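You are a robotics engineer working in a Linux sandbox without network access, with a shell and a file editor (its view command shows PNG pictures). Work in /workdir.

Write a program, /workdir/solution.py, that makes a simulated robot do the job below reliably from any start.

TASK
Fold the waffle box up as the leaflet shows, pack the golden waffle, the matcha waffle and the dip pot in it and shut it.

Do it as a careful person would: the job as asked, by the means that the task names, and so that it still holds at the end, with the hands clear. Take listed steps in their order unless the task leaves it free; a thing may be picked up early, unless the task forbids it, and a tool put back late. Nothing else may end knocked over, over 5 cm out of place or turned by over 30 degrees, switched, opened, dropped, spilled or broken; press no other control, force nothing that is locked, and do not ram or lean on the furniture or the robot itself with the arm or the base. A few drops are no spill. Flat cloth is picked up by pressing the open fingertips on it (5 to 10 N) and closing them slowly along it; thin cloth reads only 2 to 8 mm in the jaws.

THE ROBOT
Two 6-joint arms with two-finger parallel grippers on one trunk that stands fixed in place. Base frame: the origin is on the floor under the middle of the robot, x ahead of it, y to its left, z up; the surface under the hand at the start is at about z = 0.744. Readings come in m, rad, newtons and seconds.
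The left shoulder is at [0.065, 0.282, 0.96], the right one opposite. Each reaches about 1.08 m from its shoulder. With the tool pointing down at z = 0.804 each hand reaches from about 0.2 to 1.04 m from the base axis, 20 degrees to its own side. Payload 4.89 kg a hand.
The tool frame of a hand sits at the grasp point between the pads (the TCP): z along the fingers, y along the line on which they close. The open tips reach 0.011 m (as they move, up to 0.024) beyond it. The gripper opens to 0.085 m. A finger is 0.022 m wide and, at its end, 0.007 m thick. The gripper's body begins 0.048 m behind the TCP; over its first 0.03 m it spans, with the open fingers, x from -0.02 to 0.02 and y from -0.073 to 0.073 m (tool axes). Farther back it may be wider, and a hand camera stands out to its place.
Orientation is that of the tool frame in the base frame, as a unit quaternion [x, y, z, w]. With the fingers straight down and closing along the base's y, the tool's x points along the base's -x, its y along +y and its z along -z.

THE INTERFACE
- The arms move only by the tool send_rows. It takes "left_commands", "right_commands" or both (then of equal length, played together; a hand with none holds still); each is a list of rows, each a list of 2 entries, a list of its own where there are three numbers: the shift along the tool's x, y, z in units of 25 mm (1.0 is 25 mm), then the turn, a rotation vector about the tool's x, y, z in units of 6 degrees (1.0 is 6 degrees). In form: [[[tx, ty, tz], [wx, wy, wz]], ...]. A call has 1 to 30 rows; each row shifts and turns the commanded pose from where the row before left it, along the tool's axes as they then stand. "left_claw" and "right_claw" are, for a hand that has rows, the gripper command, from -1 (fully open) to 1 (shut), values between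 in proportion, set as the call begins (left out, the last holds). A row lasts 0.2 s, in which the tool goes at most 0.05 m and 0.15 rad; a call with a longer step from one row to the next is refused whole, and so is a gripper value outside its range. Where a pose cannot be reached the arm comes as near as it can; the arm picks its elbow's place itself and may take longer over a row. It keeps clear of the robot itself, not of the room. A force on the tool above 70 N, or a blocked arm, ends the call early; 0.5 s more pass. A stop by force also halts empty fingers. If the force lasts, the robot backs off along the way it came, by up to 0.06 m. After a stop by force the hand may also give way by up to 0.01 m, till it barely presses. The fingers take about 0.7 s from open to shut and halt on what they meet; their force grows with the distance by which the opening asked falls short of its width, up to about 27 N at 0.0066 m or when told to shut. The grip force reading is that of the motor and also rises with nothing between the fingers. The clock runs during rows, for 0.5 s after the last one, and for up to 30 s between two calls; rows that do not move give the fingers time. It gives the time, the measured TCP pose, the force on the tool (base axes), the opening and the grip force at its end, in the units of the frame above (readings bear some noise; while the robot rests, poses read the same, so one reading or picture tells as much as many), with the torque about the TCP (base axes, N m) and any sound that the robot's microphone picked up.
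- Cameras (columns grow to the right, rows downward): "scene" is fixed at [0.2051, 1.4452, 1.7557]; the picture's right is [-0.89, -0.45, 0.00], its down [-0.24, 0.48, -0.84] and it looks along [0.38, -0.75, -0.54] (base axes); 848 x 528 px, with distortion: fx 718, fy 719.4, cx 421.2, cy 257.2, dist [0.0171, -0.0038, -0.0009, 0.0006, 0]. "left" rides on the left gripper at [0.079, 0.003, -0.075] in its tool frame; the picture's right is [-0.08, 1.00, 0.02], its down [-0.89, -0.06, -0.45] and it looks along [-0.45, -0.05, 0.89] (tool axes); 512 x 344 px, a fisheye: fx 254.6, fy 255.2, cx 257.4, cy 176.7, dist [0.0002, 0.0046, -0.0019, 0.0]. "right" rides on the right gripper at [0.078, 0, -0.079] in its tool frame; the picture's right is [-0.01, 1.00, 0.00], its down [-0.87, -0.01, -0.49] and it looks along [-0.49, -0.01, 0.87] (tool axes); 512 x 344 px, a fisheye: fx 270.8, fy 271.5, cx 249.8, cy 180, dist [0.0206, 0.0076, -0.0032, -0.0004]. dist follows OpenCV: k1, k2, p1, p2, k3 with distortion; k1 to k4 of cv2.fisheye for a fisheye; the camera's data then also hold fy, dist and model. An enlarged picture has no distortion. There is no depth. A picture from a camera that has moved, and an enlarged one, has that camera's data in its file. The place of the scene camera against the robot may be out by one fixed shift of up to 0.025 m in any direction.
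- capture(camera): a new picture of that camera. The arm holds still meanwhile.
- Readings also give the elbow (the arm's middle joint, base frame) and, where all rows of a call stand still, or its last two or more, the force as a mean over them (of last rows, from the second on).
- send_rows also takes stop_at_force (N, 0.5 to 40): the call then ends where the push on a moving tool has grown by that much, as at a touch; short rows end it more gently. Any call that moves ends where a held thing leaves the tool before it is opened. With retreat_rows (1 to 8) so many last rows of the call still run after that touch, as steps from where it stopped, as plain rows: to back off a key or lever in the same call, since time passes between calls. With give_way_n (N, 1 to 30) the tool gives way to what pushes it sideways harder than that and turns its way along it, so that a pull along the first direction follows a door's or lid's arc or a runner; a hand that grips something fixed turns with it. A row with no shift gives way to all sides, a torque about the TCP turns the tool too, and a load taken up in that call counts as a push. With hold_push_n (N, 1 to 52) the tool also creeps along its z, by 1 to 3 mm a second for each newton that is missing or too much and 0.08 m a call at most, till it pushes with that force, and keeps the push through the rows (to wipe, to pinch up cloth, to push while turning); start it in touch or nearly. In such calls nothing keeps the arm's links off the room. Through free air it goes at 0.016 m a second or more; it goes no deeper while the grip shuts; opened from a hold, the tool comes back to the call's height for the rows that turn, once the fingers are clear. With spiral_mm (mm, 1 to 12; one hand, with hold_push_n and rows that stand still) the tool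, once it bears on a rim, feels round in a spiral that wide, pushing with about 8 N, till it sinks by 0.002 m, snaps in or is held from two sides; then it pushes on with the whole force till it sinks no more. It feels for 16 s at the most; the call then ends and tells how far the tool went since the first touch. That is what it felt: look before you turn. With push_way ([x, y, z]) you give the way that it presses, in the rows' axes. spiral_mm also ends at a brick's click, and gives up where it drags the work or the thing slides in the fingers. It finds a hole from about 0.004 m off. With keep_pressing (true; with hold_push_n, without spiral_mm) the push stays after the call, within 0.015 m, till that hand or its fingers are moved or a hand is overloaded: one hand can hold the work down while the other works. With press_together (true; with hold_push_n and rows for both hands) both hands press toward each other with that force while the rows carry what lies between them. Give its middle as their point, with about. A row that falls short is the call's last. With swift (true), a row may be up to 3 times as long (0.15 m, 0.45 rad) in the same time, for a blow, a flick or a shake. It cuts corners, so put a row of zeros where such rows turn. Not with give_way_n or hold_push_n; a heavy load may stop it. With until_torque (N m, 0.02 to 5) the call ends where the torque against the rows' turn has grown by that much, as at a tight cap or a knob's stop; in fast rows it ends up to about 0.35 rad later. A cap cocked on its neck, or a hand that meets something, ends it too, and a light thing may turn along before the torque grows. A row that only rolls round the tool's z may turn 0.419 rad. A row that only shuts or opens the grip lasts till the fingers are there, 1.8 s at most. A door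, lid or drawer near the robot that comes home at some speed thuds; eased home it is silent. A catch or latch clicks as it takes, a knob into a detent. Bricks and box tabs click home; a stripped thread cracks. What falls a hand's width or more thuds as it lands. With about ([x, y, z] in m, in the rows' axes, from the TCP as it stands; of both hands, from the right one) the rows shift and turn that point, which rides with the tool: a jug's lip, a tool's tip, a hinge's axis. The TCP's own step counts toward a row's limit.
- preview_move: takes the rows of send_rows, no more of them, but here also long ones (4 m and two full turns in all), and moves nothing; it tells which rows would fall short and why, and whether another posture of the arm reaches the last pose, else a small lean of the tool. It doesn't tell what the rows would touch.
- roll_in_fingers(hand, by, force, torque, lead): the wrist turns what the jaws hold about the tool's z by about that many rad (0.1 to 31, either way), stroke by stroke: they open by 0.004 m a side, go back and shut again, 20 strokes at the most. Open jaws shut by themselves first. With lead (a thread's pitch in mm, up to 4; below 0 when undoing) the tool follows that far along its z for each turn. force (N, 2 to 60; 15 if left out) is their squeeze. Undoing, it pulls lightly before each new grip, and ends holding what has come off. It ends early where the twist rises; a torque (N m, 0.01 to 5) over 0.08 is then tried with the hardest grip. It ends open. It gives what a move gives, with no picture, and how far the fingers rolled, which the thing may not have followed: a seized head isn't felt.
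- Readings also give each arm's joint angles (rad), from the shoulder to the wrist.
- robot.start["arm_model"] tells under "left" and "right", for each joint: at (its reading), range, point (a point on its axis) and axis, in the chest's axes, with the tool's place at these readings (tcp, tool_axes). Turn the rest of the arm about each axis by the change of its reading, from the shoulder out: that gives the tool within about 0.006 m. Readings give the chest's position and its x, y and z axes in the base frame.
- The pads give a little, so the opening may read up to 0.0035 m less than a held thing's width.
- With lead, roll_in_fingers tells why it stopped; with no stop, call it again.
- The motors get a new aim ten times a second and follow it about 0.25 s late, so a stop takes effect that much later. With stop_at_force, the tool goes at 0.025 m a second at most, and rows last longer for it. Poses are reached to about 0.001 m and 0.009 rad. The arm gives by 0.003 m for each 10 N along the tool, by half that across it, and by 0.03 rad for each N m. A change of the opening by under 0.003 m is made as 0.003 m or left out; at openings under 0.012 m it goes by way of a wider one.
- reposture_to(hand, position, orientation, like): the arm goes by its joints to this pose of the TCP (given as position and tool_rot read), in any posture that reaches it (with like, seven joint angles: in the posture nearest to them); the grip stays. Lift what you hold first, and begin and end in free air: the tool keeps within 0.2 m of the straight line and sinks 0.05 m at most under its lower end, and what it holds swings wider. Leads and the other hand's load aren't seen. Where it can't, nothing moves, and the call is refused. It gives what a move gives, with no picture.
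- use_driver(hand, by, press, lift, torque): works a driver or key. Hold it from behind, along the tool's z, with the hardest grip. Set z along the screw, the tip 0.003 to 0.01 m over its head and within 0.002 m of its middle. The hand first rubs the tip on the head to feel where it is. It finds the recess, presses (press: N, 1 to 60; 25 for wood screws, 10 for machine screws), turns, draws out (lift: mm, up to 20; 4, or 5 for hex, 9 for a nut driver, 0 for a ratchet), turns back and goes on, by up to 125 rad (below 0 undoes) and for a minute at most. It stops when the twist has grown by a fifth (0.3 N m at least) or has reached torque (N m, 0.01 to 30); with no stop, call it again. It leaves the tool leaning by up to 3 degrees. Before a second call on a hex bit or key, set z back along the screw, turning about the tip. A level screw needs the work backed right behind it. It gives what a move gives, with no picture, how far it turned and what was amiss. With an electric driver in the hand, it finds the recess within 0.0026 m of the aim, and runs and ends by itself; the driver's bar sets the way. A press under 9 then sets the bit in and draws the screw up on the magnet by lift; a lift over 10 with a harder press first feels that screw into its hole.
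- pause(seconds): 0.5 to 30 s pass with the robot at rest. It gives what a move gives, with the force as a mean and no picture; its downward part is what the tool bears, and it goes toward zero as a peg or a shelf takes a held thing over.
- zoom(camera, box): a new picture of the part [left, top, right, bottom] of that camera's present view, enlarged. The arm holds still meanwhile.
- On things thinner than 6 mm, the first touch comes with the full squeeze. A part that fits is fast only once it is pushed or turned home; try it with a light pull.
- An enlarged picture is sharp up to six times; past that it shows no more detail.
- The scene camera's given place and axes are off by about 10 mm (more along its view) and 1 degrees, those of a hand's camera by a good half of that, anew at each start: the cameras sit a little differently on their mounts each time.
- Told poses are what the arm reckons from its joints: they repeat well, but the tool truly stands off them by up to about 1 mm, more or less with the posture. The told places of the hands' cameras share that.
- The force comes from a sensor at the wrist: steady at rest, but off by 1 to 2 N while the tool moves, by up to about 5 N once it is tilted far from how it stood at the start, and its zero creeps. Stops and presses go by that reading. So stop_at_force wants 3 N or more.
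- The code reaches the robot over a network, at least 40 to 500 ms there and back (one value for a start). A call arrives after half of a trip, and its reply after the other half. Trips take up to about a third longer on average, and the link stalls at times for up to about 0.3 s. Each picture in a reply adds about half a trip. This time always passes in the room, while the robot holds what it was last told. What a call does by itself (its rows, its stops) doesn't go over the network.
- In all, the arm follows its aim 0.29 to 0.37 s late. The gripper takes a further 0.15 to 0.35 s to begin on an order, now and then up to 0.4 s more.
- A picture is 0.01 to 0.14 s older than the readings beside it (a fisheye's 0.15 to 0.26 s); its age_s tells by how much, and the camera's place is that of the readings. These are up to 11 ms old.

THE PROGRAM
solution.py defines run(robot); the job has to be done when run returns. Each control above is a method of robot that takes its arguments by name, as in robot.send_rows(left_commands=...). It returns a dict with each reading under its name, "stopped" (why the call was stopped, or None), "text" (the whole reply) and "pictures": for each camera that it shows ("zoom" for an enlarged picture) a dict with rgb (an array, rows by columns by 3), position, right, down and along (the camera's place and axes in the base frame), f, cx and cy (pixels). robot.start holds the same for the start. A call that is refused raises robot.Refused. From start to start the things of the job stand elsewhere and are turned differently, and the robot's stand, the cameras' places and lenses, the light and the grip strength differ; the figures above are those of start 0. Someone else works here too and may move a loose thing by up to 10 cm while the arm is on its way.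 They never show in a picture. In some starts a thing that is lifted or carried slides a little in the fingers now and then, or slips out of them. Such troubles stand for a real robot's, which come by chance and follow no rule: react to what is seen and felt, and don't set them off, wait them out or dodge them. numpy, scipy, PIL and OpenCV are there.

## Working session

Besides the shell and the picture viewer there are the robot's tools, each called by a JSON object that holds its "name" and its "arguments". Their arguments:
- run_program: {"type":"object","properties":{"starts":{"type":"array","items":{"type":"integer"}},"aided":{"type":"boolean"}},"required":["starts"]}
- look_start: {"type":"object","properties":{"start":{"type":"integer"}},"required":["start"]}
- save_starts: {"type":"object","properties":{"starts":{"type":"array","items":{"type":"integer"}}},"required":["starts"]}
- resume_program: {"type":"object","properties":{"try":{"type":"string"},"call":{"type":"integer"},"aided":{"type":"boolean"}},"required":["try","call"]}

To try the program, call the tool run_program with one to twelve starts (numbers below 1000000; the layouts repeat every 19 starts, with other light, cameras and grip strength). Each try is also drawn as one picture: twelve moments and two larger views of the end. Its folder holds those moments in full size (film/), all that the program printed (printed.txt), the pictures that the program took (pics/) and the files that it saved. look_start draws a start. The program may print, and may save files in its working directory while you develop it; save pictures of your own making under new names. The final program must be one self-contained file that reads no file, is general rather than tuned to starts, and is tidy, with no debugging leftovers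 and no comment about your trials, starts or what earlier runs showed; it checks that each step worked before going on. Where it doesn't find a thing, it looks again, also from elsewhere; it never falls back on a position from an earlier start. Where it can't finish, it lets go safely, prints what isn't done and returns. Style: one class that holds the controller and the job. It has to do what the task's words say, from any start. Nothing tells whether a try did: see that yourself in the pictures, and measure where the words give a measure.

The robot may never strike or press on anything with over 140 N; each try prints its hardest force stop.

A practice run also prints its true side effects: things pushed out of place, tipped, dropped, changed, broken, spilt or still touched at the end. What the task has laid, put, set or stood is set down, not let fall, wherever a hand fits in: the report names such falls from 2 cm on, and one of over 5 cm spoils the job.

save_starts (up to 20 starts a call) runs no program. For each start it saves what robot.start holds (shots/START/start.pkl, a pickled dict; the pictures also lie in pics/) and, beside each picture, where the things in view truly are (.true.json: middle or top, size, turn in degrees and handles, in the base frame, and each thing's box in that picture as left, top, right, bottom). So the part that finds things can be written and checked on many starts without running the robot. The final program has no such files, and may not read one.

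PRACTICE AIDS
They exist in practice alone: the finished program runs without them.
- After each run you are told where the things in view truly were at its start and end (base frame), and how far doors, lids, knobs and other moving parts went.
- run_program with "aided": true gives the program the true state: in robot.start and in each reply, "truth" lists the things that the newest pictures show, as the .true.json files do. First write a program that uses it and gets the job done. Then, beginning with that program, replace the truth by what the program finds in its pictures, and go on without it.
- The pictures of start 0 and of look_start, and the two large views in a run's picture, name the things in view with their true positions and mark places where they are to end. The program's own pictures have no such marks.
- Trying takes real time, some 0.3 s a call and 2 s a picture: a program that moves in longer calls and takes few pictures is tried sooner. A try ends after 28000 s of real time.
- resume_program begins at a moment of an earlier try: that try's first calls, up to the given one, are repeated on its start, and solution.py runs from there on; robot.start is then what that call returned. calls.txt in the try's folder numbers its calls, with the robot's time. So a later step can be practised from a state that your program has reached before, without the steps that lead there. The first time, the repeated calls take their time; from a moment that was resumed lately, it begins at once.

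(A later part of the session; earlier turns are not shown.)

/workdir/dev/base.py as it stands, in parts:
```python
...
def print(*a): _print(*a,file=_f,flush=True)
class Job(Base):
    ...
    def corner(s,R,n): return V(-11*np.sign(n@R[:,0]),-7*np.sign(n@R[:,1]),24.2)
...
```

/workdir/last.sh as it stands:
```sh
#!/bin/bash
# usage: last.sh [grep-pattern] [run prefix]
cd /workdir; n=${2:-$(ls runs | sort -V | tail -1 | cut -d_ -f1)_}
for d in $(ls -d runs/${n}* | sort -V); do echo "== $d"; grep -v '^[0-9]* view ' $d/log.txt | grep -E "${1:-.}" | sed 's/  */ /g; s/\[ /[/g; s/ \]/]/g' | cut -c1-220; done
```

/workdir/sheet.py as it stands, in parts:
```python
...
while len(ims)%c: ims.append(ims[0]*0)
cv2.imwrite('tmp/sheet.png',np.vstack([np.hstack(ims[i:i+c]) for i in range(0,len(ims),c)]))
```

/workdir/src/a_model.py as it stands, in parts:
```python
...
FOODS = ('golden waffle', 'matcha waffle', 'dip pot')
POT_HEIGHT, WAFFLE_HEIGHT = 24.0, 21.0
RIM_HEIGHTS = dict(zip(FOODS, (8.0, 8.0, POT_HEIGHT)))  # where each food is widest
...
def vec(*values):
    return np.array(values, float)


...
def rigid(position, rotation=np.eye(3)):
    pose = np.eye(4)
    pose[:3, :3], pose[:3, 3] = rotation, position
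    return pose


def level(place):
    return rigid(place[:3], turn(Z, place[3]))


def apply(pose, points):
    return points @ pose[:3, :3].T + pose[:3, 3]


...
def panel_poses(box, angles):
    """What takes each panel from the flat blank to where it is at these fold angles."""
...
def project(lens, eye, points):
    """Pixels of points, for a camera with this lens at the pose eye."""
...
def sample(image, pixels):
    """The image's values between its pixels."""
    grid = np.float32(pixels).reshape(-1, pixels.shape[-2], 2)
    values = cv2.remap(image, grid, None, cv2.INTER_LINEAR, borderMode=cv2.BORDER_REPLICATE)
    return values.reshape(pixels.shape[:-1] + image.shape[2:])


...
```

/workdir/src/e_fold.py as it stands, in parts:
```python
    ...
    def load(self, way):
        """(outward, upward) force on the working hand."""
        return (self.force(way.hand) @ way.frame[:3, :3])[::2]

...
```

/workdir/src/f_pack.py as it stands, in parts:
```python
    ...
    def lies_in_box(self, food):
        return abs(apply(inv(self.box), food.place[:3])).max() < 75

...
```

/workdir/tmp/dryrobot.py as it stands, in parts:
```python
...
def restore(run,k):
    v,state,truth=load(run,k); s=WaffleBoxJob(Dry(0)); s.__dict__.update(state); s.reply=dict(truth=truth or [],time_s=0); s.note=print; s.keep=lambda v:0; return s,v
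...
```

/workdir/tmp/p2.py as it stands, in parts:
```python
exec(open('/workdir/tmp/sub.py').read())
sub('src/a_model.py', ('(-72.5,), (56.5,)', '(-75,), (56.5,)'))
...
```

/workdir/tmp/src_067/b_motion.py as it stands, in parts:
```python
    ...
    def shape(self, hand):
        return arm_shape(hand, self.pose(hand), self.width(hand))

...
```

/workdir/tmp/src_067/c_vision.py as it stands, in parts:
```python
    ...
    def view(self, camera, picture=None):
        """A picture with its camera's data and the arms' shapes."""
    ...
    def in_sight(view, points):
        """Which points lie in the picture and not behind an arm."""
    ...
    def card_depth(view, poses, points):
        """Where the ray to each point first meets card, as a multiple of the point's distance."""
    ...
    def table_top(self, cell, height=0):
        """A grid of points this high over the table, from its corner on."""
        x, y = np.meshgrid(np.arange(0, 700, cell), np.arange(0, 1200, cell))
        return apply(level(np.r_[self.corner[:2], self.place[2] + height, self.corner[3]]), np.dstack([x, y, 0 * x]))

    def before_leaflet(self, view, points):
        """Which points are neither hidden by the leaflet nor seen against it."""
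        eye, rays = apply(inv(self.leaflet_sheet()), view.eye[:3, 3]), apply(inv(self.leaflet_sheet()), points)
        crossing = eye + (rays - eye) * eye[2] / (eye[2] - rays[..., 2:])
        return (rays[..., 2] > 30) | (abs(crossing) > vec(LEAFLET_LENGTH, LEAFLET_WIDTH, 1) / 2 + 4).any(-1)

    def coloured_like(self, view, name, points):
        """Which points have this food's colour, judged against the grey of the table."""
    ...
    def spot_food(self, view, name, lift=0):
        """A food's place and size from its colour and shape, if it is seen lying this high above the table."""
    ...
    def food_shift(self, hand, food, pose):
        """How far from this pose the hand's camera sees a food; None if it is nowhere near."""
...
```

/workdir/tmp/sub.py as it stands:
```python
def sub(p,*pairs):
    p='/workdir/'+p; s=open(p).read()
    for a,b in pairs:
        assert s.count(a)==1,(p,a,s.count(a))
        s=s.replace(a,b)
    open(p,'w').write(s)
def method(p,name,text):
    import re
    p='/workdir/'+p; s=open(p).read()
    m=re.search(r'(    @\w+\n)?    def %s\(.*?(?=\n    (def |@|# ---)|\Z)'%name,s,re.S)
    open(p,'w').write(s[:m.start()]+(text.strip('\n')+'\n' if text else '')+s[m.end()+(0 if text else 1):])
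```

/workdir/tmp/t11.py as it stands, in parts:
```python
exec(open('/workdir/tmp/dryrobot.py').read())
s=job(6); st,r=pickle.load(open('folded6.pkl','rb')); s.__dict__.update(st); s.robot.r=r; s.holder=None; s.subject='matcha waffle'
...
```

```bash
cd /workdir
./last.sh 'TROUBLE|EXC|heard' 068_ | cut -c1-110 | sed 's/== runs\/068_start/\n#/' | tr '\n' ' ' | sed 's/#/\n/g'; echo; for r in 111 115; do grep -E 'food_shift|found|direct' runs/068_start$r/log.txt | tail -9 | sed 's/  */ /g'; done; sed -n '/def table_top/,/def survey/p' src/c_vision.py
```

```text
 
99 498 TROUBLE the right arm stopped: stopped in row 8 (right hand): the force on the tool changed by as much as  902 >> ['heard: click, click']  
101 833 >> ['heard: click, click'] 2066 TROUBLE the left arm stopped: stopped in row 9 (left hand): the force on the tool changed by as much as w 2180 TROUBLE the flap stands on the front wall  
104 797 TROUBLE the right hand finds nothing to press on 915 >> ['heard: click, click']  
106 164 TROUBLE the right arm stopped: out of reach 846 >> ['heard: click, click']  
111 873 TROUBLE the right hand finds nothing to press on 993 >> ['heard: click, click'] 2194 TROUBLE the dip pot has moved 2244 TROUBLE the dip pot has moved 2298 TROUBLE the dip pot has moved 2351 TROUBLE the dip pot has moved  
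114 758 >> ['heard: click, click']  
115 861 >> ['heard: click, click'] 1778 TROUBLE the dip pot has moved 1828 TROUBLE the dip pot has moved 1879 TROUBLE the dip pot has moved 1928 TROUBLE the dip pot has moved  
117 702 >> ['heard: click, click']  
118 868 >> ['heard: click, click'] 1420 TROUBLE the box can't be made out 1464 TROUBLE the box can't be made out 1505 TROUBLE the box can't be made out 1544 TROUBLE the box can't be made out  
120 914 >> ['heard: click, click']  
127 724 >> ['heard: click, click']  
130 663 >> ['heard: click, click'] 
2237 found [49.8 49.8 24. ] d: true-est [ 0.4 0.5 -0.3] yaw 52 t0 [50 50 25]
2237 direct right 23 pick 39 put 45
2244 food_shift [1. 1. 0.] 0.51 d: true-est [ 0.1 0.7 -0.3] yaw 83 t0 [50 50 25]
2288 found [49.8 49.8 24. ] d: true-est [ 0.1 -0.2 -0.3] yaw -38 t0 [50 50 25]
2288 direct right 23 pick 39 put 45
2298 food_shift [2. 2. 0.] 0.53 d: true-est [-0.1 -0.2 -0.3] yaw -82 t0 [50 50 25]
2342 found [50.3 50.3 24. ] d: true-est [-0.1 0.2 -0.3] yaw -82 t0 [50 50 25]
2342 direct right 23 pick 39 put 45
2351 food_shift [2. 1. 0.] 0.39 d: true-est [-0.1 0.2 -0.3] yaw -82 t0 [50 50 25]
1822 found [44.1 44.1 24. ] d: true-est [-0.3 0.7 -0.6] yaw -22 t0 [44 44 25]
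1822 direct right 27 pick 39 put 45
1828 food_shift [ 2. -1. 0.] 0.49 d: true-est [ 0.5 0.6 -0.6] yaw -82 t0 [44 44 25]
1871 found [44.8 44.8 24. ] d: true-est [ 0.3 0.7 -0.6] yaw -22 t0 [44 44 25]
1871 direct right 26 pick 39 put 45
1879 food_shift [1. 1. 0.] 0.57 d: true-est [ 0.7 0.3 -0.6] yaw -66 t0 [44 44 25]
1922 found [44.8 44.8 24. ] d: true-est [ 0.3 -0.5 -0.6] yaw -22 t0 [44 44 25]
1922 direct right 26 pick 39 put 45
1928 food_shift [ 3. -1. 0.] 0.49 d: true-est [-0.1 -0.6 -0.6] yaw -66 t0 [44 44 25]
    def table_top(self, cell, height=0):
        """A grid of points this high over the table, from its corner on."""
        x, y = np.meshgrid(np.arange(0, 700, cell), np.arange(0, 1200, cell))
        return apply(level(np.r_[self.corner[:2], self.place[2] + height, self.corner[3]]), np.dstack([x, y, 0 * x]))

    def before_leaflet(self, view, points):
        """Which points are neither hidden by the leaflet nor seen against it."""
        eye, rays = apply(inv(self.leaflet_sheet()), view.eye[:3, 3]), apply(inv(self.leaflet_sheet()), points)
        crossing = eye + (rays - eye) * eye[2] / (eye[2] - rays[..., 2:])
        return (rays[..., 2] > 30) | (abs(crossing) > vec(LEAFLET_LENGTH, LEAFLET_WIDTH, 1) / 2 + 4).any(-1)

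    def coloured_like(self, view, name, points):
        """Which points have this food's colour, judged against the grey of the table."""
        table = self.table_top(8)
        bare = self.in_sight(view, table) & self.before_leaflet(view, table)
        bare &= np.isinf(self.card_depth(view, panel_poses(self.box, self.angles), table))
        if bare.sum() < 50:
            return np.zeros(points.shape[:-1], bool)
        colours, greys = (np.log(sample(view.rgb, project(view.lens, view.eye, p)) + 4) for p in (points, table))
        red, green, blue = np.moveaxis(colours - np.median(greys[bare], 0), -1, 0)
        return {'golden waffle': (green - blue > 0.48) & (red - green > 0.08) & (red > -0.5),
                'matcha waffle': (green - blue > 0.35) & (red - green < 0.0) & (green > -0.7),
                'dip pot': (blue > 0.5) & (red - blue < 0.25)}[name]

    def spot_food(self, view, name, lift=0):
        """A food's place and size from its colour and shape, if it is seen lying this high above the table."""
        pot, cell = name == 'dip pot', 1.25
        grid = self.table_top(cell, lift + RIM_HEIGHTS[name])
        rough, unhindered = grid[::6, ::6], SimpleNamespace(lens=view.lens, eye=view.eye, arms=[])
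        in_frame = np.uint8(self.in_sight(unhindered, rough) & self.before_leaflet(view, rough))
        mask = self.coloured_like(view, name, grid) * cv2.resize(in_frame, grid.shape[1::-1])
        found = {}
        for contour in cv2.findContours(cv2.medianBlur(mask, 3), cv2.RETR_EXTERNAL, cv2.CHAIN_APPROX_NONE)[0]:
            middle, sides, yaw = cv2.minAreaRect(contour)
            length, width = cell * (max(sides) + 0.3), cell * (min(sides) + 0.3)
            filled = cv2.contourArea(cv2.convexHull(contour)) * cell ** 2 / (length * width)
            if pot:
                likely = 36 < width < 60 and length < 1.12 * width and 0.68 < filled < 0.86
                length = width = (length + width) / 2
            else:
                likely = 86 < length < 125 and 1.7 < length / width < 2.45 and filled > 0.8
            if likely:
                place = np.r_[apply(level(self.corner), cell * vec(*middle, 0))[:2], self.place[2] + lift,
                              self.corner[3] + yaw + 90 * (sides[1] > sides[0])]
                size = vec(length, width, POT_HEIGHT if pot else WAFFLE_HEIGHT)
                found[filled] = SimpleNamespace(name=name, place=place, size=size)
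        self.mask = mask  #dbg
        return found[max(found)] if found else None

    def food_shift(self, hand, food, pose):
        """How far from this pose the hand's camera sees a food; None if it is nowhere near."""
        spots = vec(*product(np.linspace(-0.46, 0.46, 7), np.linspace(-0.44, 0.44, 7), (0,)))
        if food.name == 'dip pot':
            spots /= np.maximum(norm(spots, axis=1, keepdims=True) / 0.44, 1)
        spots = apply(pose, spots * food.size + RIM_HEIGHTS[food.name] * Z)
        shifts = vec(*product(range(-20, 21), range(-20, 21), (0,)))
        shares = self.coloured_like(self.view(hand), food.name, spots + shifts[:, None]).mean(1)
        best = np.argmax(shares - norm(shifts, axis=1) / 250)
        self.note('food_shift', shifts[best], '%.2f' % shares[best], self.food_error(food.name, pose))  #dbg
        return shifts[best] if shares[best] > 0.6 else None

    def see_foods(self, view):
        """Note where the view shows foods on the table, and tell which."""
        seen = {name: self.spot_food(view, name) for name in FOODS if name not in self.packed}
        self.foods.update({name: food for name, food in seen.items() if food})
        return [name for name, food in seen.items() if food]

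    @staticmethod
    def nearest(point):
        return min(HANDS, key=lambda hand: norm(point - ARM_BASE * MIRROR[hand]))

    def look_at_table(self, middle, distance, unlike=()):
        hand = self.nearest(middle)
        self.park(OTHER[hand])
        return self.look(hand, middle + distance * vec(*product((-0.3, 0, 0.3), (-0.3, 0, 0.3), (0,))), distance, unlike)

    def find_food(self, name):
        """Look at a food from close by; where it isn't to be seen, search the table for it."""
        views = []
        for along in (None, 250, 500, 750, 1000, 300):
            if along:
                self.see_foods(self.look_at_table(apply(level(self.corner), vec(230, along, 0)), 400))
            if name in self.foods:
                views.append(self.look_at_table(self.foods.pop(name).place[:3], 230, views))
                if name in self.see_foods(views[-1]):
                    self.note('found', self.foods[name].size, self.food_error(name, level(self.foods[name].place)))  #dbg
                    return self.foods[name]
        raise RuntimeError(f"the {name} can't be found")

    def survey(self):
```

```bash
cd /workdir && cat tmp/dryrobot.py | sed -n '/^def load/,$p'; for d in runs/06[678]_*; do grep -E 'food_shift' $d/log.txt | sed 's/  */ /g; s/\[ /[/g' | awk '{printf "%s%s ", substr($7,1,1), $6}'; echo; done | grep . ; for r in 111 115; do grep -B1 'food_shift' runs/068_start$r/log.txt | grep view | tail -4 | tr '\n' ' '; done
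```

```text
def load(run,k):
    v,state,truth=pickle.load(open(f'/workdir/runs/{run}/view%03d.pkl'%k,'rb'))
    v=SimpleNamespace(**v); v.rgb=np.float32(v.lens['rgb']); return v,state,truth
def restore(run,k):
    v,state,truth=load(run,k); s=WaffleBoxJob(Dry(0)); s.__dict__.update(state); s.reply=dict(truth=truth or [],time_s=0); s.note=print; s.keep=lambda v:0; return s,v
ROOMS=pickle.load(open('/workdir/tmp/rooms.pkl','rb'))
def job(i,quiet=True):
    s=WaffleBoxJob(Dry(i)); s.keep=lambda v:0; s.note=(lambda *a:0) if quiet else print
    for h in HANDS: s.view(h)
    s.place,s.corner,s.leaflet=[np.array(a,float) for a in ROOMS[i%19]]
    t=s.truth('waffle box'); s.place=np.r_[np.array(t['centre'])*1e3-1.5*Z,t['yaw']]
    for n in FOODS:
        t=s.truth(n)
        if t: s.foods[n]=SimpleNamespace(name=n,place=vec(t['centre'][0]*1e3,t['centre'][1]*1e3,s.place[2],t['yaw']),size=np.array(t['size'])*1e3)
    return s
def sketch(s,extra=(),text='',arms=()):
    im=np.full((250,380,3),40,np.uint8)
    px=lambda P:np.int32(np.c_[(950-P[:,1])/4.5,(1300-P[:,0])/4.5]*16)
    def poly(P,c,cl=False): cv2.polylines(im,[px(P)],cl,c,1,cv2.LINE_AA,4)
    poly(apply(level(s.corner),vec((700,0,0),(0,0,0),(0,1200,0),(700,1200,0))),(0,0,255),True)
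    poly(apply(level(s.leaflet),vec((150,210,0),(0,210,0),(0,-210,0),(150,-210,0))),(255,255,255),True)
    for n,f in s.foods.items(): poly(apply(level(f.place),vec((1,1,0),(1,-1,0),(-1,-1,0),(-1,1,0))*f.size/2),{'g':(0,160,255),'m':(0,200,100),'d':(255,255,255)}[n[0]],True)
    for pl,c in [(s.place,(120,160,200))]+[(e,(0,255,0)) for e in extra]:
        for p in PANELS.values(): poly(apply(level(pl),p.corners),c,True)
    for a in arms:
        for c,r in zip(a.centres[0],a.radii): cv2.circle(im,tuple(int(v) for v in px(c[None])[0]),int(r/4.5*16),(255,200,100),1,cv2.LINE_AA,4)
    for h in HANDS: poly(ARM_BASE*MIRROR[h]+927*np.c_[cos(np.arange(-90,91,5)),sin(np.arange(-90,91,5)),np.zeros(37)],(90,90,90))
    cv2.putText(im,text,(3,243),0,.45,(255,255,255),1,cv2.LINE_AA); im[:,-1]=im[-1]=150
    return im
def overlay(s,v,k=3,col=(0,255,0),im=None):
    if im is None: im=cv2.resize(np.uint8(np.clip(v.rgb*1.15,0,255))[...,::-1],None,fx=k,fy=k,interpolation=cv2.INTER_CUBIC)
    poses=panel_poses(s.box,s.angles)
    for n,p in PANELS.items():
        P=apply(poses[n],p.rim)
        for q in project(v.lens,v.eye,P): cv2.circle(im,tuple(np.int32(((q+.5)*k-.5)*16).tolist()),16,col,-1,cv2.LINE_AA,4)
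    return im
def truly(s,truth):
    s.reply['truth']=truth; true_place(s); s.angles.update(truth_angles(s))
g1.00 g0.90 m0.96 m0.90 d0.92 d0.86 
g1.00 g0.98 g1.00 g1.00 m0.96 m0.88 d0.00 d0.88 d0.45 
g1.00 g0.88 g1.00 g0.88 m0.84 m0.86 d0.84 d0.43 
g1.00 g0.92 m0.82 m0.90 d0.90 d0.71 
g0.73 g0.57 g0.96 g0.82 m0.88 m1.00 m1.00 m0.94 d0.98 d0.94 
g0.98 g0.98 m1.00 m0.98 m0.90 m1.00 m1.00 d0.92 d0.82 
g1.00 g1.00 m0.96 m0.90 d0.96 d0.96 
g1.00 g0.90 m0.94 m0.90 d0.86 d0.94 
g1.00 g0.90 m1.00 m0.88 d0.78 d0.02 
g1.00 g0.90 m1.00 m0.90 d0.71 d0.84 
g0.76 g0.82 m0.92 m0.88 d0.88 d0.51 
g1.00 g0.69 g1.00 g0.88 m0.82 m0.90 d0.80 d0.43 
g1.00 g0.98 g0.98 g0.96 m0.82 m0.90 d0.96 d0.53 
g0.94 g0.71 m0.96 m0.90 m0.98 m0.88 d0.90 d0.53 
g1.00 g0.94 m0.98 m0.90 d0.76 d0.63 
g0.84 g0.82 m0.88 m0.98 m1.00 m0.90 d1.00 d1.00 
g1.00 g0.90 
g1.00 g1.00 m0.80 m1.00 d0.88 d0.82 
g1.00 g1.00 g1.00 g1.00 m0.98 m0.98 d1.00 d0.73 
g1.00 g0.94 m1.00 m0.90 d0.98 d1.00 
g1.00 g1.00 m1.00 m0.92 m1.00 m0.98 d0.57 d0.51 d0.53 d0.39 
g1.00 g1.00 m0.69 m0.73 m1.00 d0.78 d0.37 
g0.80 g0.51 m0.94 m1.00 d0.49 d0.49 d0.57 d0.49 
g1.00 g1.00 m1.00 m1.00 m0.94 m1.00 d0.90 d0.84 
g1.00 g0.90 m0.69 m1.00 d0.67 d0.55 
g1.00 g1.00 g1.00 g0.94 m0.76 m1.00 d0.80 d0.63 
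g0.94 g1.00 m0.92 m1.00 m1.00 m1.00 d0.80 d0.90 
g1.00 g0.90 m0.96 m0.90 d0.73 d0.22 
2194 view 74 right 2244 view 78 right 2298 view 82 right 2351 view 86 right 1778 view 70 right 1828 view 74 right 1879 view 78 right 1928 view 82 right 
```

```bash
cd /workdir && cat > tmp/fs1.py <<'EOF'
exec(open('/workdir/tmp/dryrobot.py').read())
import glob,re
items=[]
for d in sorted(glob.glob('/workdir/runs/06[678]_*')):
    L=open(d+'/log.txt').read().split('\n')
    for a,b in zip(L,L[1:]):
        if 'food_shift' in b:
            m=re.search(r'\] ([0-9.]+) (.):',b); items.append((d.split('/')[-1],int(a.split()[2]),m[2],float(m[1])))
pickle.dump(items,open('fsitems.pkl','wb'))
bad=sorted(items,key=lambda i:i[3])[:24]
ims=[]
for run,k,c,sh in bad:
    s,v=restore(run,k); name=[n for n in FOODS if n[0]==c][0]; t=s.truth(name)
    im=np.uint8(v.rgb[...,::-1]).copy()
    if t:
        q=project(v.lens,v.eye,np.array(t['centre'])*1e3); x,y=np.int32(q)
    else: x,y=256,200
    x=np.clip(x,105,407); y=np.clip(y,90,254)
    im=im[y-90:y+90,x-105:x+105].copy()
    cv2.putText(im,'%s %d %.2f'%(run[1:3]+run[9:],k,sh),(2,12),0,.45,(0,255,0),1); ims.append(im)
cv2.imwrite('sheet.png',np.vstack([np.hstack(ims[i:i+6]) for i in range(0,24,6)]))
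EOF
python3 tmp/fs1.py
```

```text
(no output)
```

View /workdir/tmp/sheet.png

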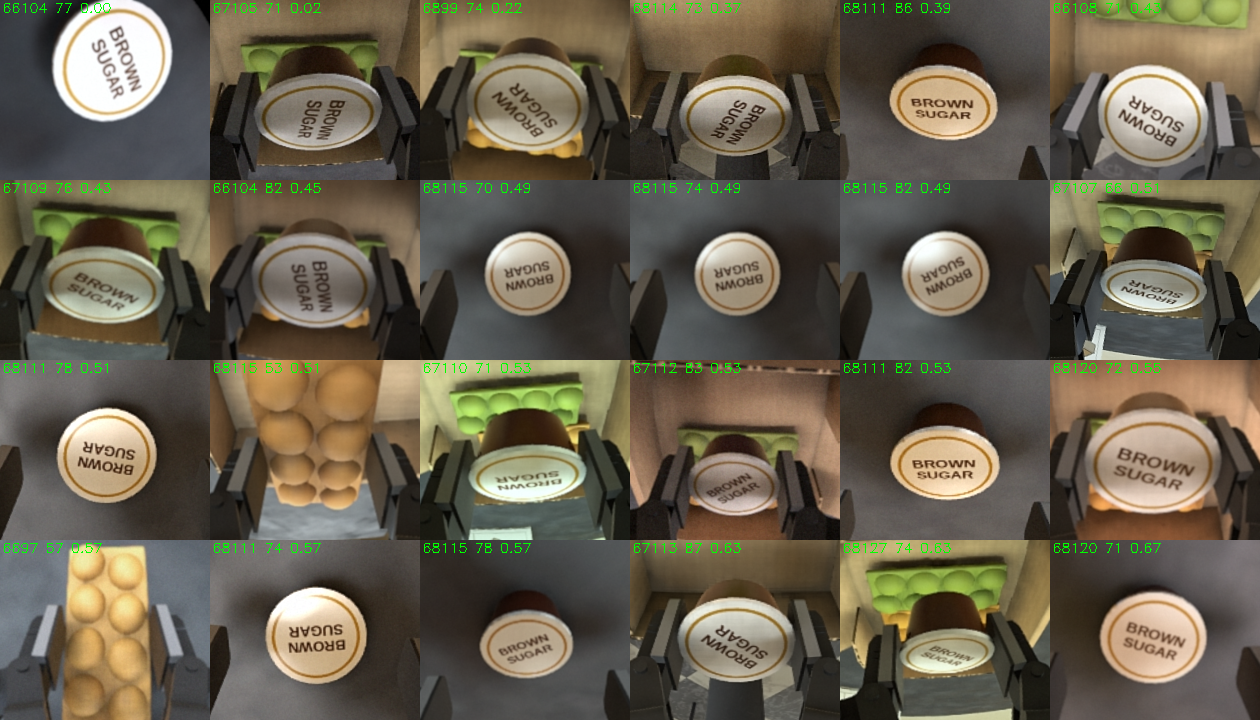

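```bash
cd /workdir && cat > tmp/fs2.py <<'EOF'
exec(open('/workdir/tmp/dryrobot.py').read())
import glob,re
def cols(s,view,points):
    table=s.table_top(8); bare=s.in_sight(view,table)&s.before_leaflet(view,table)
    bare&=np.isinf(s.card_depth(view,panel_poses(s.box,s.angles),table))
    c,g=(np.log(sample(view.rgb,project(view.lens,view.eye,p))+4) for p in (points,table))
    return c-np.median(g[bare],0)
rows=[]
for d in sorted(glob.glob('/workdir/runs/06[678]_*')):
    L=open(d+'/log.txt').read().split('\n'); run=d.split('/')[-1]
    for a,b in zip(L,L[1:]):
        if ' view ' not in a: continue
        kind=b.split()[1] if len(b.split())>1 else ''
        if kind not in ('food_shift','found','packed'): continue
        c=re.search(r' (.):',b)[1]; s,v=restore(run,int(a.split()[2])); name=[n for n in FOODS if n[0]==c][0]; t=s.truth(name)
        if not t: continue
        if kind=='food_shift' and s.carried: kind='held'
        spots=vec(*product(np.linspace(-.45,.45,15),np.linspace(-.42,.42,15),(0,)))
        if c=='d': spots=spots[norm(spots,axis=1)<.46]
        P=apply(level(vec(*np.array(t['centre'][:2])*1e3,t['foot_top_z'][0]*1e3,t['yaw'])),spots*np.array(t['size'])*1e3+RIM_HEIGHTS[name]*Z)
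        r,g,bl=cols(s,v,P).T
        row=dict(run=run,k=int(a.split()[2]),kind=kind,c=c,r=r,g=g,b=bl)
        if kind=='packed':
            Q=apply(s.box,vec(*product(np.linspace(-80,80,30),(-60,62,68,100),(3,)))); Q=Q[np.isinf(s.card_depth(v,panel_poses(s.box,s.angles),Q+2*Z))|True]
            row['card']=cols(s,v,Q).T
        rows.append(row)
pickle.dump(rows,open('fsrows.pkl','wb'))
np.set_printoptions(precision=2)
def rng(rs,f,q): x=np.sort([np.percentile(f(r),q) for r in rs]); return '%s..%s'%(x[:3],x[-3:])
for kind in ('found','food_shift','held','packed'):
    for c,fs in (('d',[('r-b q70',lambda r:r['r']-r['b'],70),('b q30',lambda r:r['b'],30)]),('g',[('g-b q15',lambda r:r['g']-r['b'],15),('r-g q15',lambda r:r['r']-r['g'],15),('r q15',lambda r:r['r'],15)]),('m',[('g-b q15',lambda r:r['g']-r['b'],15),('r-g q85',lambda r:r['r']-r['g'],85),('g q15',lambda r:r['g'],15)])):
        rs=[r for r in rows if r['kind']==kind and r['c']==c]
        print(kind,c,len(rs),*[n+' '+rng(rs,f,q) for n,f,q in fs])
rs=[r for r in rows if 'card' in r]
print('card r-b',rng(rs,lambda r:r['card'][0]-r['card'][2],20),'g-b',rng(rs,lambda r:r['card'][1]-r['card'][2],80),'r-g',rng(rs,lambda r:r['card'][0]-r['card'][1],20),'b',rng(rs,lambda r:r['card'][2],80))
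EOF
python3 tmp/fs2.py 2>&1 | sed 's/  */ /g'
```

```text
found d 33 r-b q70 [-0.01 0.05 0.06]..[0.22 0.22 0.24] b q30 [0.63 0.74 0.75]..[1.14 1.15 1.16]
found g 40 g-b q15 [0.45 0.49 0.49]..[0.91 0.92 0.93] r-g q15 [0.14 0.2 0.21]..[0.33 0.34 0.36] r q15 [0.24 0.25 0.27]..[1.02 1.02 1.03]
found m 44 g-b q15 [0.51 0.53 0.53]..[0.73 0.75 0.83] r-g q85 [-0.15 -0.13 -0.12]..[-0. 0.01 0.05] g q15 [-0.14 0.03 0.03]..[0.63 0.63 0.72]
food_shift d 34 r-b q70 [0.01 0.05 0.05]..[0.34 0.35 0.35] b q30 [0.38 0.39 0.42]..[0.91 1.09 1.17]
food_shift g 35 g-b q15 [0.42 0.45 0.45]..[0.76 0.78 0.85] r-g q15 [0.11 0.12 0.22]..[0.34 0.35 0.35] r q15 [0. 0.21 0.25]..[0.63 0.88 0.89]
food_shift m 36 g-b q15 [0.46 0.48 0.48]..[0.7 0.73 0.73] r-g q85 [-0.13 -0.1 -0.09]..[0.06 0.06 0.07] g q15 [-0.49 -0.46 -0.45]..[0.38 0.39 0.53]
held d 25 r-b q70 [0.08 0.08 0.08]..[0.32 0.32 0.34] b q30 [-0.23 -0.15 -0.12]..[0.69 0.72 0.87]
held g 35 g-b q15 [0.39 0.39 0.42]..[0.67 0.68 0.75] r-g q15 [0.13 0.18 0.22]..[0.32 0.35 0.35] r q15 [0. 0.05 0.06]..[0.5 0.51 0.58]
held m 34 g-b q15 [0.37 0.41 0.43]..[0.63 0.65 0.67] r-g q85 [-0.14 -0.12 -0.11]..[-0.05 -0.05 -0.03] g q15 [-0.3 -0.29 -0.29]..[0.2 0.21 0.25]
packed d 25 r-b q70 [0.08 0.09 0.09]..[0.22 0.23 0.24] b q30 [0.39 0.47 0.52]..[0.89 0.89 0.96]
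packed g 56 g-b q15 [0.46 0.47 0.49]..[0.83 0.84 0.88] r-g q15 [0.17 0.18 0.19]..[0.38 0.39 0.39] r q15 [0.3 0.34 0.34]..[0.87 0.87 1.03]
packed m 54 g-b q15 [0.53 0.54 0.54]..[0.75 0.75 0.76] r-g q85 [-0.12 -0.11 -0.11]..[-0.03 -0.03 -0.02] g q15 [0.09 0.1 0.16]..[0.53 0.53 0.53]
card r-b [0.35 0.36 0.36]..[0.54 0.54 0.61] g-b [0.24 0.24 0.24]..[0.43 0.43 0.49] r-g [0.1 0.11 0.11]..[0.21 0.21 0.22] b [-0.27 -0.25 -0.19]..[0.47 0.49 0.62]
```

```bash
cd /workdir && cat > tmp/fs3.py <<'EOF'
import pickle,numpy as np
rows=pickle.load(open('/workdir/tmp/fsrows.pkl','rb'))
runs=sorted({r['run'] for r in rows})
for run in runs:
    rs=[r for r in rows if r['run']==run]; cs=[np.median(r['card'],1) for r in rs if 'card' in r]
    if not cs: continue
    f=lambda c,fn:' '.join('%2.0f'%(100*np.median(fn(r))) for k in ('found','food_shift','packed') for r in [x for x in rs if x['c']==c and x['kind']==k][:1])
    c=np.median(cs,0)
    print(run[1:3]+run[9:].ljust(4),'card gb %.0f rb %.0f b %3.0f'%(100*(c[1]-c[2]),100*(c[0]-c[2]),100*c[2]),'| gold gb',f('g',lambda r:r['g']-r['b']),'| pot rb',f('d',lambda r:r['r']-r['b']),'b',f('d',lambda r:r['b']),'| m rg',f('m',lambda r:r['r']-r['g']))
EOF
python3 tmp/fs3.py; sed -n '/def survey/,$p' src/c_vision.py
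```

```text
66102  card gb 29 rb 48 b -11 | gold gb 69 78 77 | pot rb  7  5  4 b 102 83 104 | m rg -10 -13 -11
66104  card gb 31 rb 51 b  -6 | gold gb 82 85 77 | pot rb 14 -5 18 b 119 130 89 | m rg -8 -11 -9
66108  card gb 34 rb 51 b -27 | gold gb 83 79 78 | pot rb 12 16 14 b 100 65 71 | m rg -9 -7 -10
6696   card gb 32 rb 51 b  -0 | gold gb 96 81 80 | pot rb -4 11  3 b 132 92 92 | m rg -5 -6 -11
6697   card gb 24 rb 41 b  -7 | gold gb 55 53 55 | pot rb  8  0  7 b 100 93 77 | m rg -5 -6 -5
6698   card gb 31 rb 52 b -17 | gold gb 68 70 62 | pot rb 13  5  7 b 89 88 84 | m rg -10 -13 -6
67100  card gb 35 rb 57 b   2 | gold gb 78 78 72 | pot rb 12  3  5 b 91 102 102 | m rg -13 -10 -8
67102  card gb 30 rb 49 b -11 | gold gb 71 79 77 | pot rb  7  6  6 b 103 84 105 | m rg -10 -14 -11
67105  card gb 35 rb 53 b -35 | gold gb 91 91 101 | pot rb 13 15 16 b 89 66 55 | m rg -17 -13 -12
67106  card gb 33 rb 51 b   7 | gold gb 80 84 80 | pot rb 11  9 b 102 91 | m rg -9 -7 -8
67107  card gb 37 rb 57 b -17 | gold gb 59 55 66 | pot rb 10  4 18 b 109 89 86 | m rg -8 -8 -3
67109  card gb 25 rb 41 b -25 | gold gb 83 86 74 | pot rb  8 13 14 b 104 73 88 | m rg -12 -8 -12
67110  card gb 31 rb 45 b  15 | gold gb 73 75 67 | pot rb 11  8 12 b 102 98 94 | m rg -10 -5 -8
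67112  card gb 23 rb 42 b  -3 | gold gb 57 56 51 | pot rb -4 10  5 b 113 99 95 | m rg -10 -10 -7
67113  card gb 31 rb 44 b -16 | gold gb 71 80 70 | pot rb  7 17 12 b 127 84 101 | m rg -14 -14 -12
6797   card gb 24 rb 41 b -13 | gold gb 55 53 54 | pot rb  2  0  5 b 99 93 78 | m rg -5 -7 -5
6799   card gb 31 rb 45 b -30 | gold gb 119 84 76 | pot rb  b  | m rg -14
68101  card gb 26 rb 42 b -13 | gold gb 73 71 75 | pot rb 10 13 12 b 89 64 78 | m rg -9 -4 -10
68104  card gb 31 rb 52 b  -7 | gold gb 82 85 77 | pot rb 14  2 17 b 116 113 93 | m rg -8 -11 -9
68106  card gb 36 rb 54 b   7 | gold gb 80 83 80 | pot rb  8  3  9 b 121 121 96 | m rg -9 -7 -8
68111  card gb 34 rb 51 b -28 | gold gb 81 74 72 | pot rb -4 29 b 101 50 | m rg -11 -14 -9
68114  card gb 31 rb 49 b -18 | gold gb 89 81 76 | pot rb  8 16 11 b 102 70 88 | m rg -9 -2 -8
68115  card gb 28 rb 47 b  -4 | gold gb 54 53 55 | pot rb  8 28 b 112 53 | m rg -4 -7 -7
68117  card gb 34 rb 51 b -20 | gold gb 83 83 76 | pot rb 11  2 10 b 97 89 85 | m rg -15 -19 -10
68120  card gb 28 rb 47 b -17 | gold gb 61 61 65 | pot rb -3 21  5 b 95 59 72 | m rg -2 -2 -7
68127  card gb 31 rb 50 b  -5 | gold gb 115 98 93 | pot rb 15 21  9 b 106 79 81 | m rg -8 -6 -11
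68130  card gb 28 rb 46 b -25 | gold gb 85 82 83 | pot rb 14 19 18 b 117 75 79 | m rg -14 -12 -7
6899   card gb 34 rb 49 b -38 | gold gb 118 83 77 | pot rb  2 21  4 b 103 60 59 | m rg -14 -9 -12
    def survey(self):
        """Find the blank, the table and the leaflet, and true up the hand cameras on the blank."""
        views = [self.view(hand) for hand in HANDS]
        place = self.spot_blank(views)
        self.move({hand: [rigid(Z * max(0, REST_HEIGHT - aim[2, 3])) @ aim] for hand, aim in self.aim.items()})
        if place is None:
            place = self.spot_blank([self.view('scene')])
        for y in (300, 0, 600):
            if place is None:
                place = self.spot_blank([self.look('left', vec((780, y, TABLE_GUESS)), 430)])
        if place is None:
            raise RuntimeError('the blank is not in sight')
        self.place = place
        for distance, hand in ((420, 'left'), (420, 'right'), (250, 'right'), (250, 'left')):
            self.park(OTHER[hand])
            own = []
            for _ in range(3):
                own.append(self.look(hand, self.card_points(), distance, own))
            views += own
            self.fit_box(views, reaches=(12, 8, 5, 3, 2), calibrate=True)
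            if distance > 400:
                views.append(self.view(OTHER[hand]))
                self.find_table(views)
                self.find_leaflet(views)
                self.note('room', self.corner, self.leaflet)  #dbg
        for view in views[::-1]:
            self.see_foods(view)
        self.note('foods', *[self.food_error(name, level(food.place)) for name, food in self.foods.items()])  #dbg
        for name in FOODS:
            if name not in self.foods:
                self.find_food(name)
```

```bash
cd /workdir && cat > tmp/p3.py <<'EOF'
exec(open('/workdir/tmp/sub.py').read())
method('src/c_vision.py', 'coloured_like', '''    def coloured_like(self, view, name, points):
        """How much points have this food's colour, judged against the grey of the table; 0 is in doubt."""
        table = self.table_top(8)
        bare = self.in_sight(view, table) & self.before_leaflet(view, table)
        bare &= np.isinf(self.card_depth(view, panel_poses(self.box, self.angles), table))
        if bare.sum() < 50:
            return np.full(points.shape[:-1], -1.0)
        colours, greys = (np.log(sample(view.rgb, project(view.lens, view.eye, p)) + 4) for p in (points, table))
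        red, green, blue = np.moveaxis(colours - np.median(greys[bare], 0), -1, 0)
        yellow = green - blue
        orange = 3 * (red - green) - yellow / 2
        return np.min({'golden waffle': (yellow - 0.48, orange - 0.1, red + 0.5),
                       'matcha waffle': (yellow - 0.37, -orange - 0.1, green + 0.7),
                       'dip pot': (blue / 1.5 - 0.32, 0.3 + blue - red)}[name], 0)
''')
method('src/c_vision.py', 'spot_food', '''    def spot_food(self, view, name, lift=0):
        """A food's place and size, if it is seen lying this high above the table.

        It is the patch of its colour that has its shape at the most levels of strictness.
        """
        pot, cell = name == 'dip pot', 1.25
        grid = self.table_top(cell, lift + RIM_HEIGHTS[name])
        rough, unhindered = grid[::6, ::6], SimpleNamespace(lens=view.lens, eye=view.eye, arms=[])
        in_frame = np.uint8(self.in_sight(unhindered, rough) & self.before_leaflet(view, rough))
        likeness = np.where(cv2.resize(in_frame, grid.shape[1::-1]), self.coloured_like(view, name, grid), -1)
        likeness = cv2.medianBlur(np.float32(likeness), 3)
        contours = [contour for strictness in np.linspace(-0.2, 0.2, 11) for contour in
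                    cv2.findContours(np.uint8(likeness > strictness), cv2.RETR_LIST, cv2.CHAIN_APPROX_NONE)[0]
                    if len(contour) > 60 and cv2.contourArea(contour, oriented=True) < 0]
        found = []
        for contour in contours:
            middle, sides, yaw = cv2.minAreaRect(contour)
            length, width = cell * (max(sides) + 0.3), cell * (min(sides) + 0.3)
            filled = cv2.contourArea(cv2.convexHull(contour)) * cell ** 2 / (length * width)
            if pot:
                likely = 38 < width < 58 and length < 1.12 * width and 0.68 < filled < 0.86
                length = width = (length + width) / 2
            else:
                likely = 86 < length < 125 and 1.8 < length / width < 2.45 and filled > 0.8
            place = np.r_[apply(level(self.corner), cell * vec(*middle, 0))[:2], self.place[2] + lift,
                          self.corner[3] + yaw + 90 * (sides[1] > sides[0])]
            food = SimpleNamespace(name=name, place=place, size=vec(length, width, POT_HEIGHT if pot else WAFFLE_HEIGHT))
            if likely and cv2.contourArea(contour) * cell ** 2 > 0.55 * length * width:
                on_card = np.isfinite(self.card_depth(view, panel_poses(self.box, self.angles), place[None, :3]))[0]
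                found += [food] * int(self.lies_in_box(food) or not on_card)
        votes = max(([food for food in found if norm(food.place[:2] - other.place[:2]) < 4] for other in found),
                    key=len, default=[])
        self.votes = len(votes)  #dbg
        return sorted(votes, key=lambda food: food.size[1])[len(votes) // 2] if len(votes) > 1 else None
''')
sub('src/c_vision.py', ('''        shares = self.coloured_like(self.view(hand), food.name, spots + shifts[:, None]).mean(1)
        best = np.argmax(shares - norm(shifts, axis=1) / 250)
        self.note('food_shift', shifts[best], '%.2f' % shares[best], self.food_error(food.name, pose))  #dbg
        return shifts[best] if shares[best] > 0.6 else None
''', '''        likeness = self.coloured_like(self.view(hand), food.name, spots + shifts[:, None])
        for strictness in (0, -0.06, -0.12, -0.18):
            shares = (likeness > strictness).mean(1)
            best = np.argmax(shares - norm(shifts, axis=1) / 250)
            if shares[best] > 0.8 + strictness:
                self.note('food_shift', shifts[best], '%.2f' % shares[best], self.food_error(food.name, pose), strictness)  #dbg
                return shifts[best]
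        return None
'''))
EOF
python3 tmp/p3.py && ./build.sh dev/x5.py && cat > tmp/fs4.py <<'EOF'
# spot_food over saved views
exec(open('/workdir/tmp/dryrobot.py').read())
import glob,re
runs=sorted(glob.glob('/workdir/runs/06[678]_*')); part=int(sys.argv[1]); out=[]
for d in runs[part::2]:
    L=open(d+'/log.txt').read().split('\n'); run=d.split('/')[-1]; todo=[]
    for a,b in zip(L,L[1:]):
        if ' view ' in a and len(b.split())>1 and b.split()[1] in ('found','packed'):
            todo.append((int(a.split()[2]),b.split()[1],re.search(r' (.):',b)[1]))
    for k,kind,c in todo+[(k,'survey','') for k in (6,7,8)]:
        s,v=restore(run,k); s.note=lambda *a:0
        if kind=='survey':
            tr=s.reply['truth']; s,_=restore(run,17); s.reply['truth']=tr; v.eye=v.told@s.trim[v.camera]
        for name in FOODS:
            if kind=='packed' and name[0]!=c: continue
            if name in s.packed and kind!='packed': continue
            f=s.spot_food(v,name,3*(kind=='packed')); t=s.truth(name)
            e=None
            if f and t: e=(norm(f.place[:2]-np.array(t['centre'][:2])*1e3),f.size[1]-t['size'][1]*1e3)
            out.append((run,k,kind,name[0],name[0]==c,s.votes,bool(f),e))
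pickle.dump(out,open('fs4_%d.pkl'%part,'wb'))
EOF
cat > tmp/fs5.py <<'EOF'
import pickle,numpy as np
np.set_printoptions(precision=1,suppress=True)
R=sum((pickle.load(open('/workdir/tmp/fs4_%d.pkl'%p,'rb')) for p in (0,1)),[])
for kind in ('found','packed','survey'):
    for c in 'gmd':
        rs=[r for r in R if r[2]==kind and r[3]==c and (r[4] or kind=='survey')]; E=np.array([r[7] for r in rs if r[7]])
        print(kind,c,len(rs),'seen',len(E),'votes',sorted(r[5] for r in rs if r[4] or r[6])[:6],'pos',np.sort(E[:,0])[-3:],'w',np.sort(E[:,1])[[0,1,len(E)//2,-2,-1]])
print('false',[r for r in R if r[6] and (not r[7] or r[7][0]>12)][:12])
print('missed',[r[:4] for r in R if r[4] and not r[6]])
EOF
time ./dry.sh tmp/fs4.py 0 1; python3 tmp/fs5.py
```

```text
found g 40 seen 40 votes [6, 6, 7, 7, 7, 7] pos [2.1 2.3 3.3] w [-1.  -0.7  0.8  3.2  3.4]
found m 44 seen 44 votes [10, 10, 10, 11, 11, 11] pos [1.9 2.3 2.9] w [0.5 0.5 2.3 3.2 3.4]
found d 34 seen 33 votes [7, 8, 8, 8, 9, 9] pos [1.4 1.5 1.5] w [-1.6 -1.2  0.1  1.   1.2]
packed g 56 seen 56 votes [4, 5, 6, 6, 6, 6] pos [1.4 1.5 1.7] w [-1.6 -0.9  1.4  3.   3. ]
packed m 54 seen 54 votes [11, 11, 11, 11, 11, 11] pos [1.6 1.6 1.7] w [-1.6 -0.9  0.9  1.9  2.1]
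packed d 25 seen 25 votes [6, 7, 7, 7, 7, 8] pos [1.6 1.9 2. ] w [-2.1 -1.2 -0.4  0.6  1. ]
survey g 96 seen 48 votes [2, 2, 6, 6, 6, 6] pos [3.4 4.7 5.1] w [-6.7 -0.7  4.2  8.1  9.2]
survey m 96 seen 58 votes [4, 5, 5, 6, 6, 6] pos [4.2 4.5 7.5] w [ 2.2  2.4  6.3 10.1 12.9]
survey d 96 seen 55 votes [2, 2, 2, 3, 6, 7] pos [  5.1 331.8 577.6] w [-2.8 -1.9  1.   4.1  5.1]
false [('067_start100', 8, 'survey', 'd', False, 2, True, (np.float64(577.6310205314844), np.float64(-1.875))), ('067_start106', 72, 'found', 'd', True, 10, True, None), ('067_start99', 64, 'found', 'd', False, 2, True, (np.float64(59.43066272970079), np.float64(10.595190048217773))), ('068_start115', 6, 'survey', 'd', False, 2, True, (np.float64(331.78450662878464), np.float64(1.375)))]
missed []
real	0m24.833s
user	0m41.717s
sys	0m5.429s
```

```bash
cd /workdir && cat > tmp/p4.py <<'EOF'
exec(open('/workdir/tmp/sub.py').read())
sub('src/c_vision.py', ('''        return sorted(votes, key=lambda food: food.size[1])[len(votes) // 2] if len(votes) > 1 else None
''', '''        votes.sort(key=lambda food: food.size[1])
        return votes[len(votes) // 2] if len(votes) > (1 if lift else 3) else None
'''))
EOF
python3 tmp/p4.py && ./build.sh dev/x5.py && cat > tmp/fs6.py <<'EOF'
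exec(open('/workdir/tmp/dryrobot.py').read())
from collections import defaultdict
R=defaultdict(list)
for run,k,c,sh in pickle.load(open('fsitems.pkl','rb')):
    s,v=restore(run,k); name=[n for n in FOODS if n[0]==c][0]; t=s.truth(name)
    if not t: continue
    s.view=lambda h:v; notes=[]; s.note=lambda *a:notes.append(a[-1])
    f=SimpleNamespace(name=name,size=np.array(t['size'])*1e3+(c!='d')*2)
    pose=level(vec(*np.array(t['centre'][:2])*1e3,t['foot_top_z'][0]*1e3,t['yaw']))
    for off in ((0,0,0),(12,0,0),(0,45,0)):
        p=pose@rigid(off); r=s.food_shift('right',f,p)
        R[c,bool(s.carried),off].append(-1 if r is None else round(norm(r)) if off[1] else round(norm(r+(p-pose)[:3,3])))
        if not any(off): R[c,bool(s.carried),'lvl'].append(round(-100*notes[-1]) if notes else 99)
for k in sorted(R,key=str): print(k,{int(a):int(b) for a,b in zip(*np.unique(R[k],return_counts=True))})
EOF
python3 tmp/fs6.py; ./seg.sh 068_start118 1280 1470 | sed 's/ H .*//; s/ err [^]]*\]//' | cut -c1-150 | grep -v resync
```

```text
('d', False, 'lvl') {0: 24, 6: 10}
('d', False, (0, 0, 0)) {0: 1, 1: 5, 2: 9, 3: 16, 4: 2, 5: 1}
('d', False, (0, 45, 0)) {-1: 30, 7: 1, 22: 1, 28: 2}
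('d', False, (12, 0, 0)) {1: 3, 2: 14, 3: 13, 4: 4}
('d', True, 'lvl') {0: 11, 6: 5, 12: 2, 18: 4, 99: 3}
('d', True, (0, 0, 0)) {-1: 3, 0: 3, 1: 5, 2: 3, 3: 2, 4: 4, 5: 2, 7: 3}
('d', True, (0, 45, 0)) {-1: 17, 20: 1, 21: 1, 22: 1, 23: 1, 27: 2, 28: 2}
('d', True, (12, 0, 0)) {-1: 3, 0: 2, 1: 3, 2: 4, 3: 3, 4: 3, 5: 3, 6: 1, 7: 1, 8: 1, 9: 1}
('g', False, 'lvl') {0: 31, 6: 4}
('g', False, (0, 0, 0)) {0: 24, 1: 9, 2: 2}
('g', False, (0, 45, 0)) {-1: 30, 21: 1, 26: 1, 28: 3}
('g', False, (12, 0, 0)) {0: 3, 1: 8, 2: 12, 3: 5, 4: 4, 5: 2, 15: 1}
('g', True, 'lvl') {0: 28, 6: 6, 12: 1}
('g', True, (0, 0, 0)) {0: 7, 1: 13, 2: 1, 3: 6, 4: 6, 5: 1, 8: 1}
('g', True, (0, 45, 0)) {-1: 4, 13: 1, 15: 3, 16: 1, 17: 1, 18: 2, 20: 2, 21: 4, 22: 1, 23: 4, 24: 2, 25: 3, 26: 3, 27: 2, 28: 2}
('g', True, (12, 0, 0)) {0: 1, 1: 10, 2: 7, 3: 4, 4: 5, 5: 6, 6: 1, 7: 1}
('m', False, 'lvl') {0: 36}
('m', False, (0, 0, 0)) {0: 28, 1: 7, 2: 1}
('m', False, (0, 45, 0)) {-1: 25, 20: 1, 21: 1, 25: 1, 26: 1, 28: 7}
('m', False, (12, 0, 0)) {0: 2, 1: 7, 2: 12, 3: 6, 4: 3, 5: 3, 6: 1, 12: 2}
('m', True, 'lvl') {0: 34}
('m', True, (0, 0, 0)) {0: 2, 1: 14, 2: 6, 3: 6, 4: 2, 5: 4}
('m', True, (0, 45, 0)) {-1: 29, 21: 1, 24: 1, 25: 1, 26: 2}
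('m', True, (12, 0, 0)) {1: 7, 2: 5, 3: 6, 4: 2, 5: 3, 6: 3, 7: 1, 11: 1, 12: 1, 13: 3, 15: 2}
1285 box 0.48 0.48 0.48 true-est [-0.3 12.9 45.5] yaw 0.1 t34 
1295 box 0.41 0.41 0.41 true-est [-0.7 13.1 45.5] yaw 0.1 t34 
1302 box 0.29 0.09 0.29 true-est [-0.8 73.6 45.5] yaw 0.4 t34 
1311 box 0.47 0.47 0.47 true-est [-1.4 12.7 45.5] yaw -0.0 t34 
1325 sw r [44.6 0.4] F [1.6 1.7]
1329 sw r [-14.8 32.7] F [2.2 3.1] LF=114.5
1332 sw r [44.9 75.5] F [0.2 0.9] LF=58.3
1335 box 0.37 0.38 0.37 true-est [-1. 26.5 45.5] yaw -0.1 t34 F 18/58
1342 box 0.52 0.53 0.52 true-est [1.1 12.1 45.5] yaw 0.5 t34 F 58/58
1342 CHECK flap 
1342 STEP pack golden waffle
1354 tray left room -895 cost 8 true-est [1.1 9.1 39.5] yaw 0.5 t31
1384 >> ['left hand out of reach, approached as far as the arm can: row 12 (row 12: joint 3 at its end (1 is at the shoulder); short by 0.01 m and 0.0
1384 tray l at [-6.3 34.7 613.] F [0.6 -0.2 -0.7] w0.0 true-est [1.1 9.1 39.5] yaw 0.5 t31
1387 sw l [-29.6 149.3] F [-1. 0.4] 
1393 box 0.00 0.09 0.09 true-est [4.9 -7.2 39.5] yaw 4.9 t31 
1403 box 0.04 0.10 0.04 true-est [-5.2 -34.4 39.5] yaw -1.8 t31 
1410 box 0.07 0.16 0.16 true-est [2.2 -28.2 39.5] yaw 1.1 t31 
1420 box 0.08 0.35 0.35 true-est [1.6 0.1 39.5] yaw 0.2 t31 
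1420 TROUBLE the box can't be made out
1420 STEP pack golden waffle
1437 box 0.00 0.00 0.00 true-est [1.5 -18.9 39.5] yaw 2.5 t31 
1448 box 0.05 0.06 0.05 true-est [-10.1 -21.5 39.5] yaw -4.9 t31 
1454 box 0.18 0.09 0.18 true-est [2.1 -27.7 39.5] yaw 1.0 t31 
1464 box 0.07 0.11 0.07 true-est [11. -12.5 39.5] yaw 13.3 t31 
1464 TROUBLE the box can't be made out
1464 STEP pack golden waffle
```

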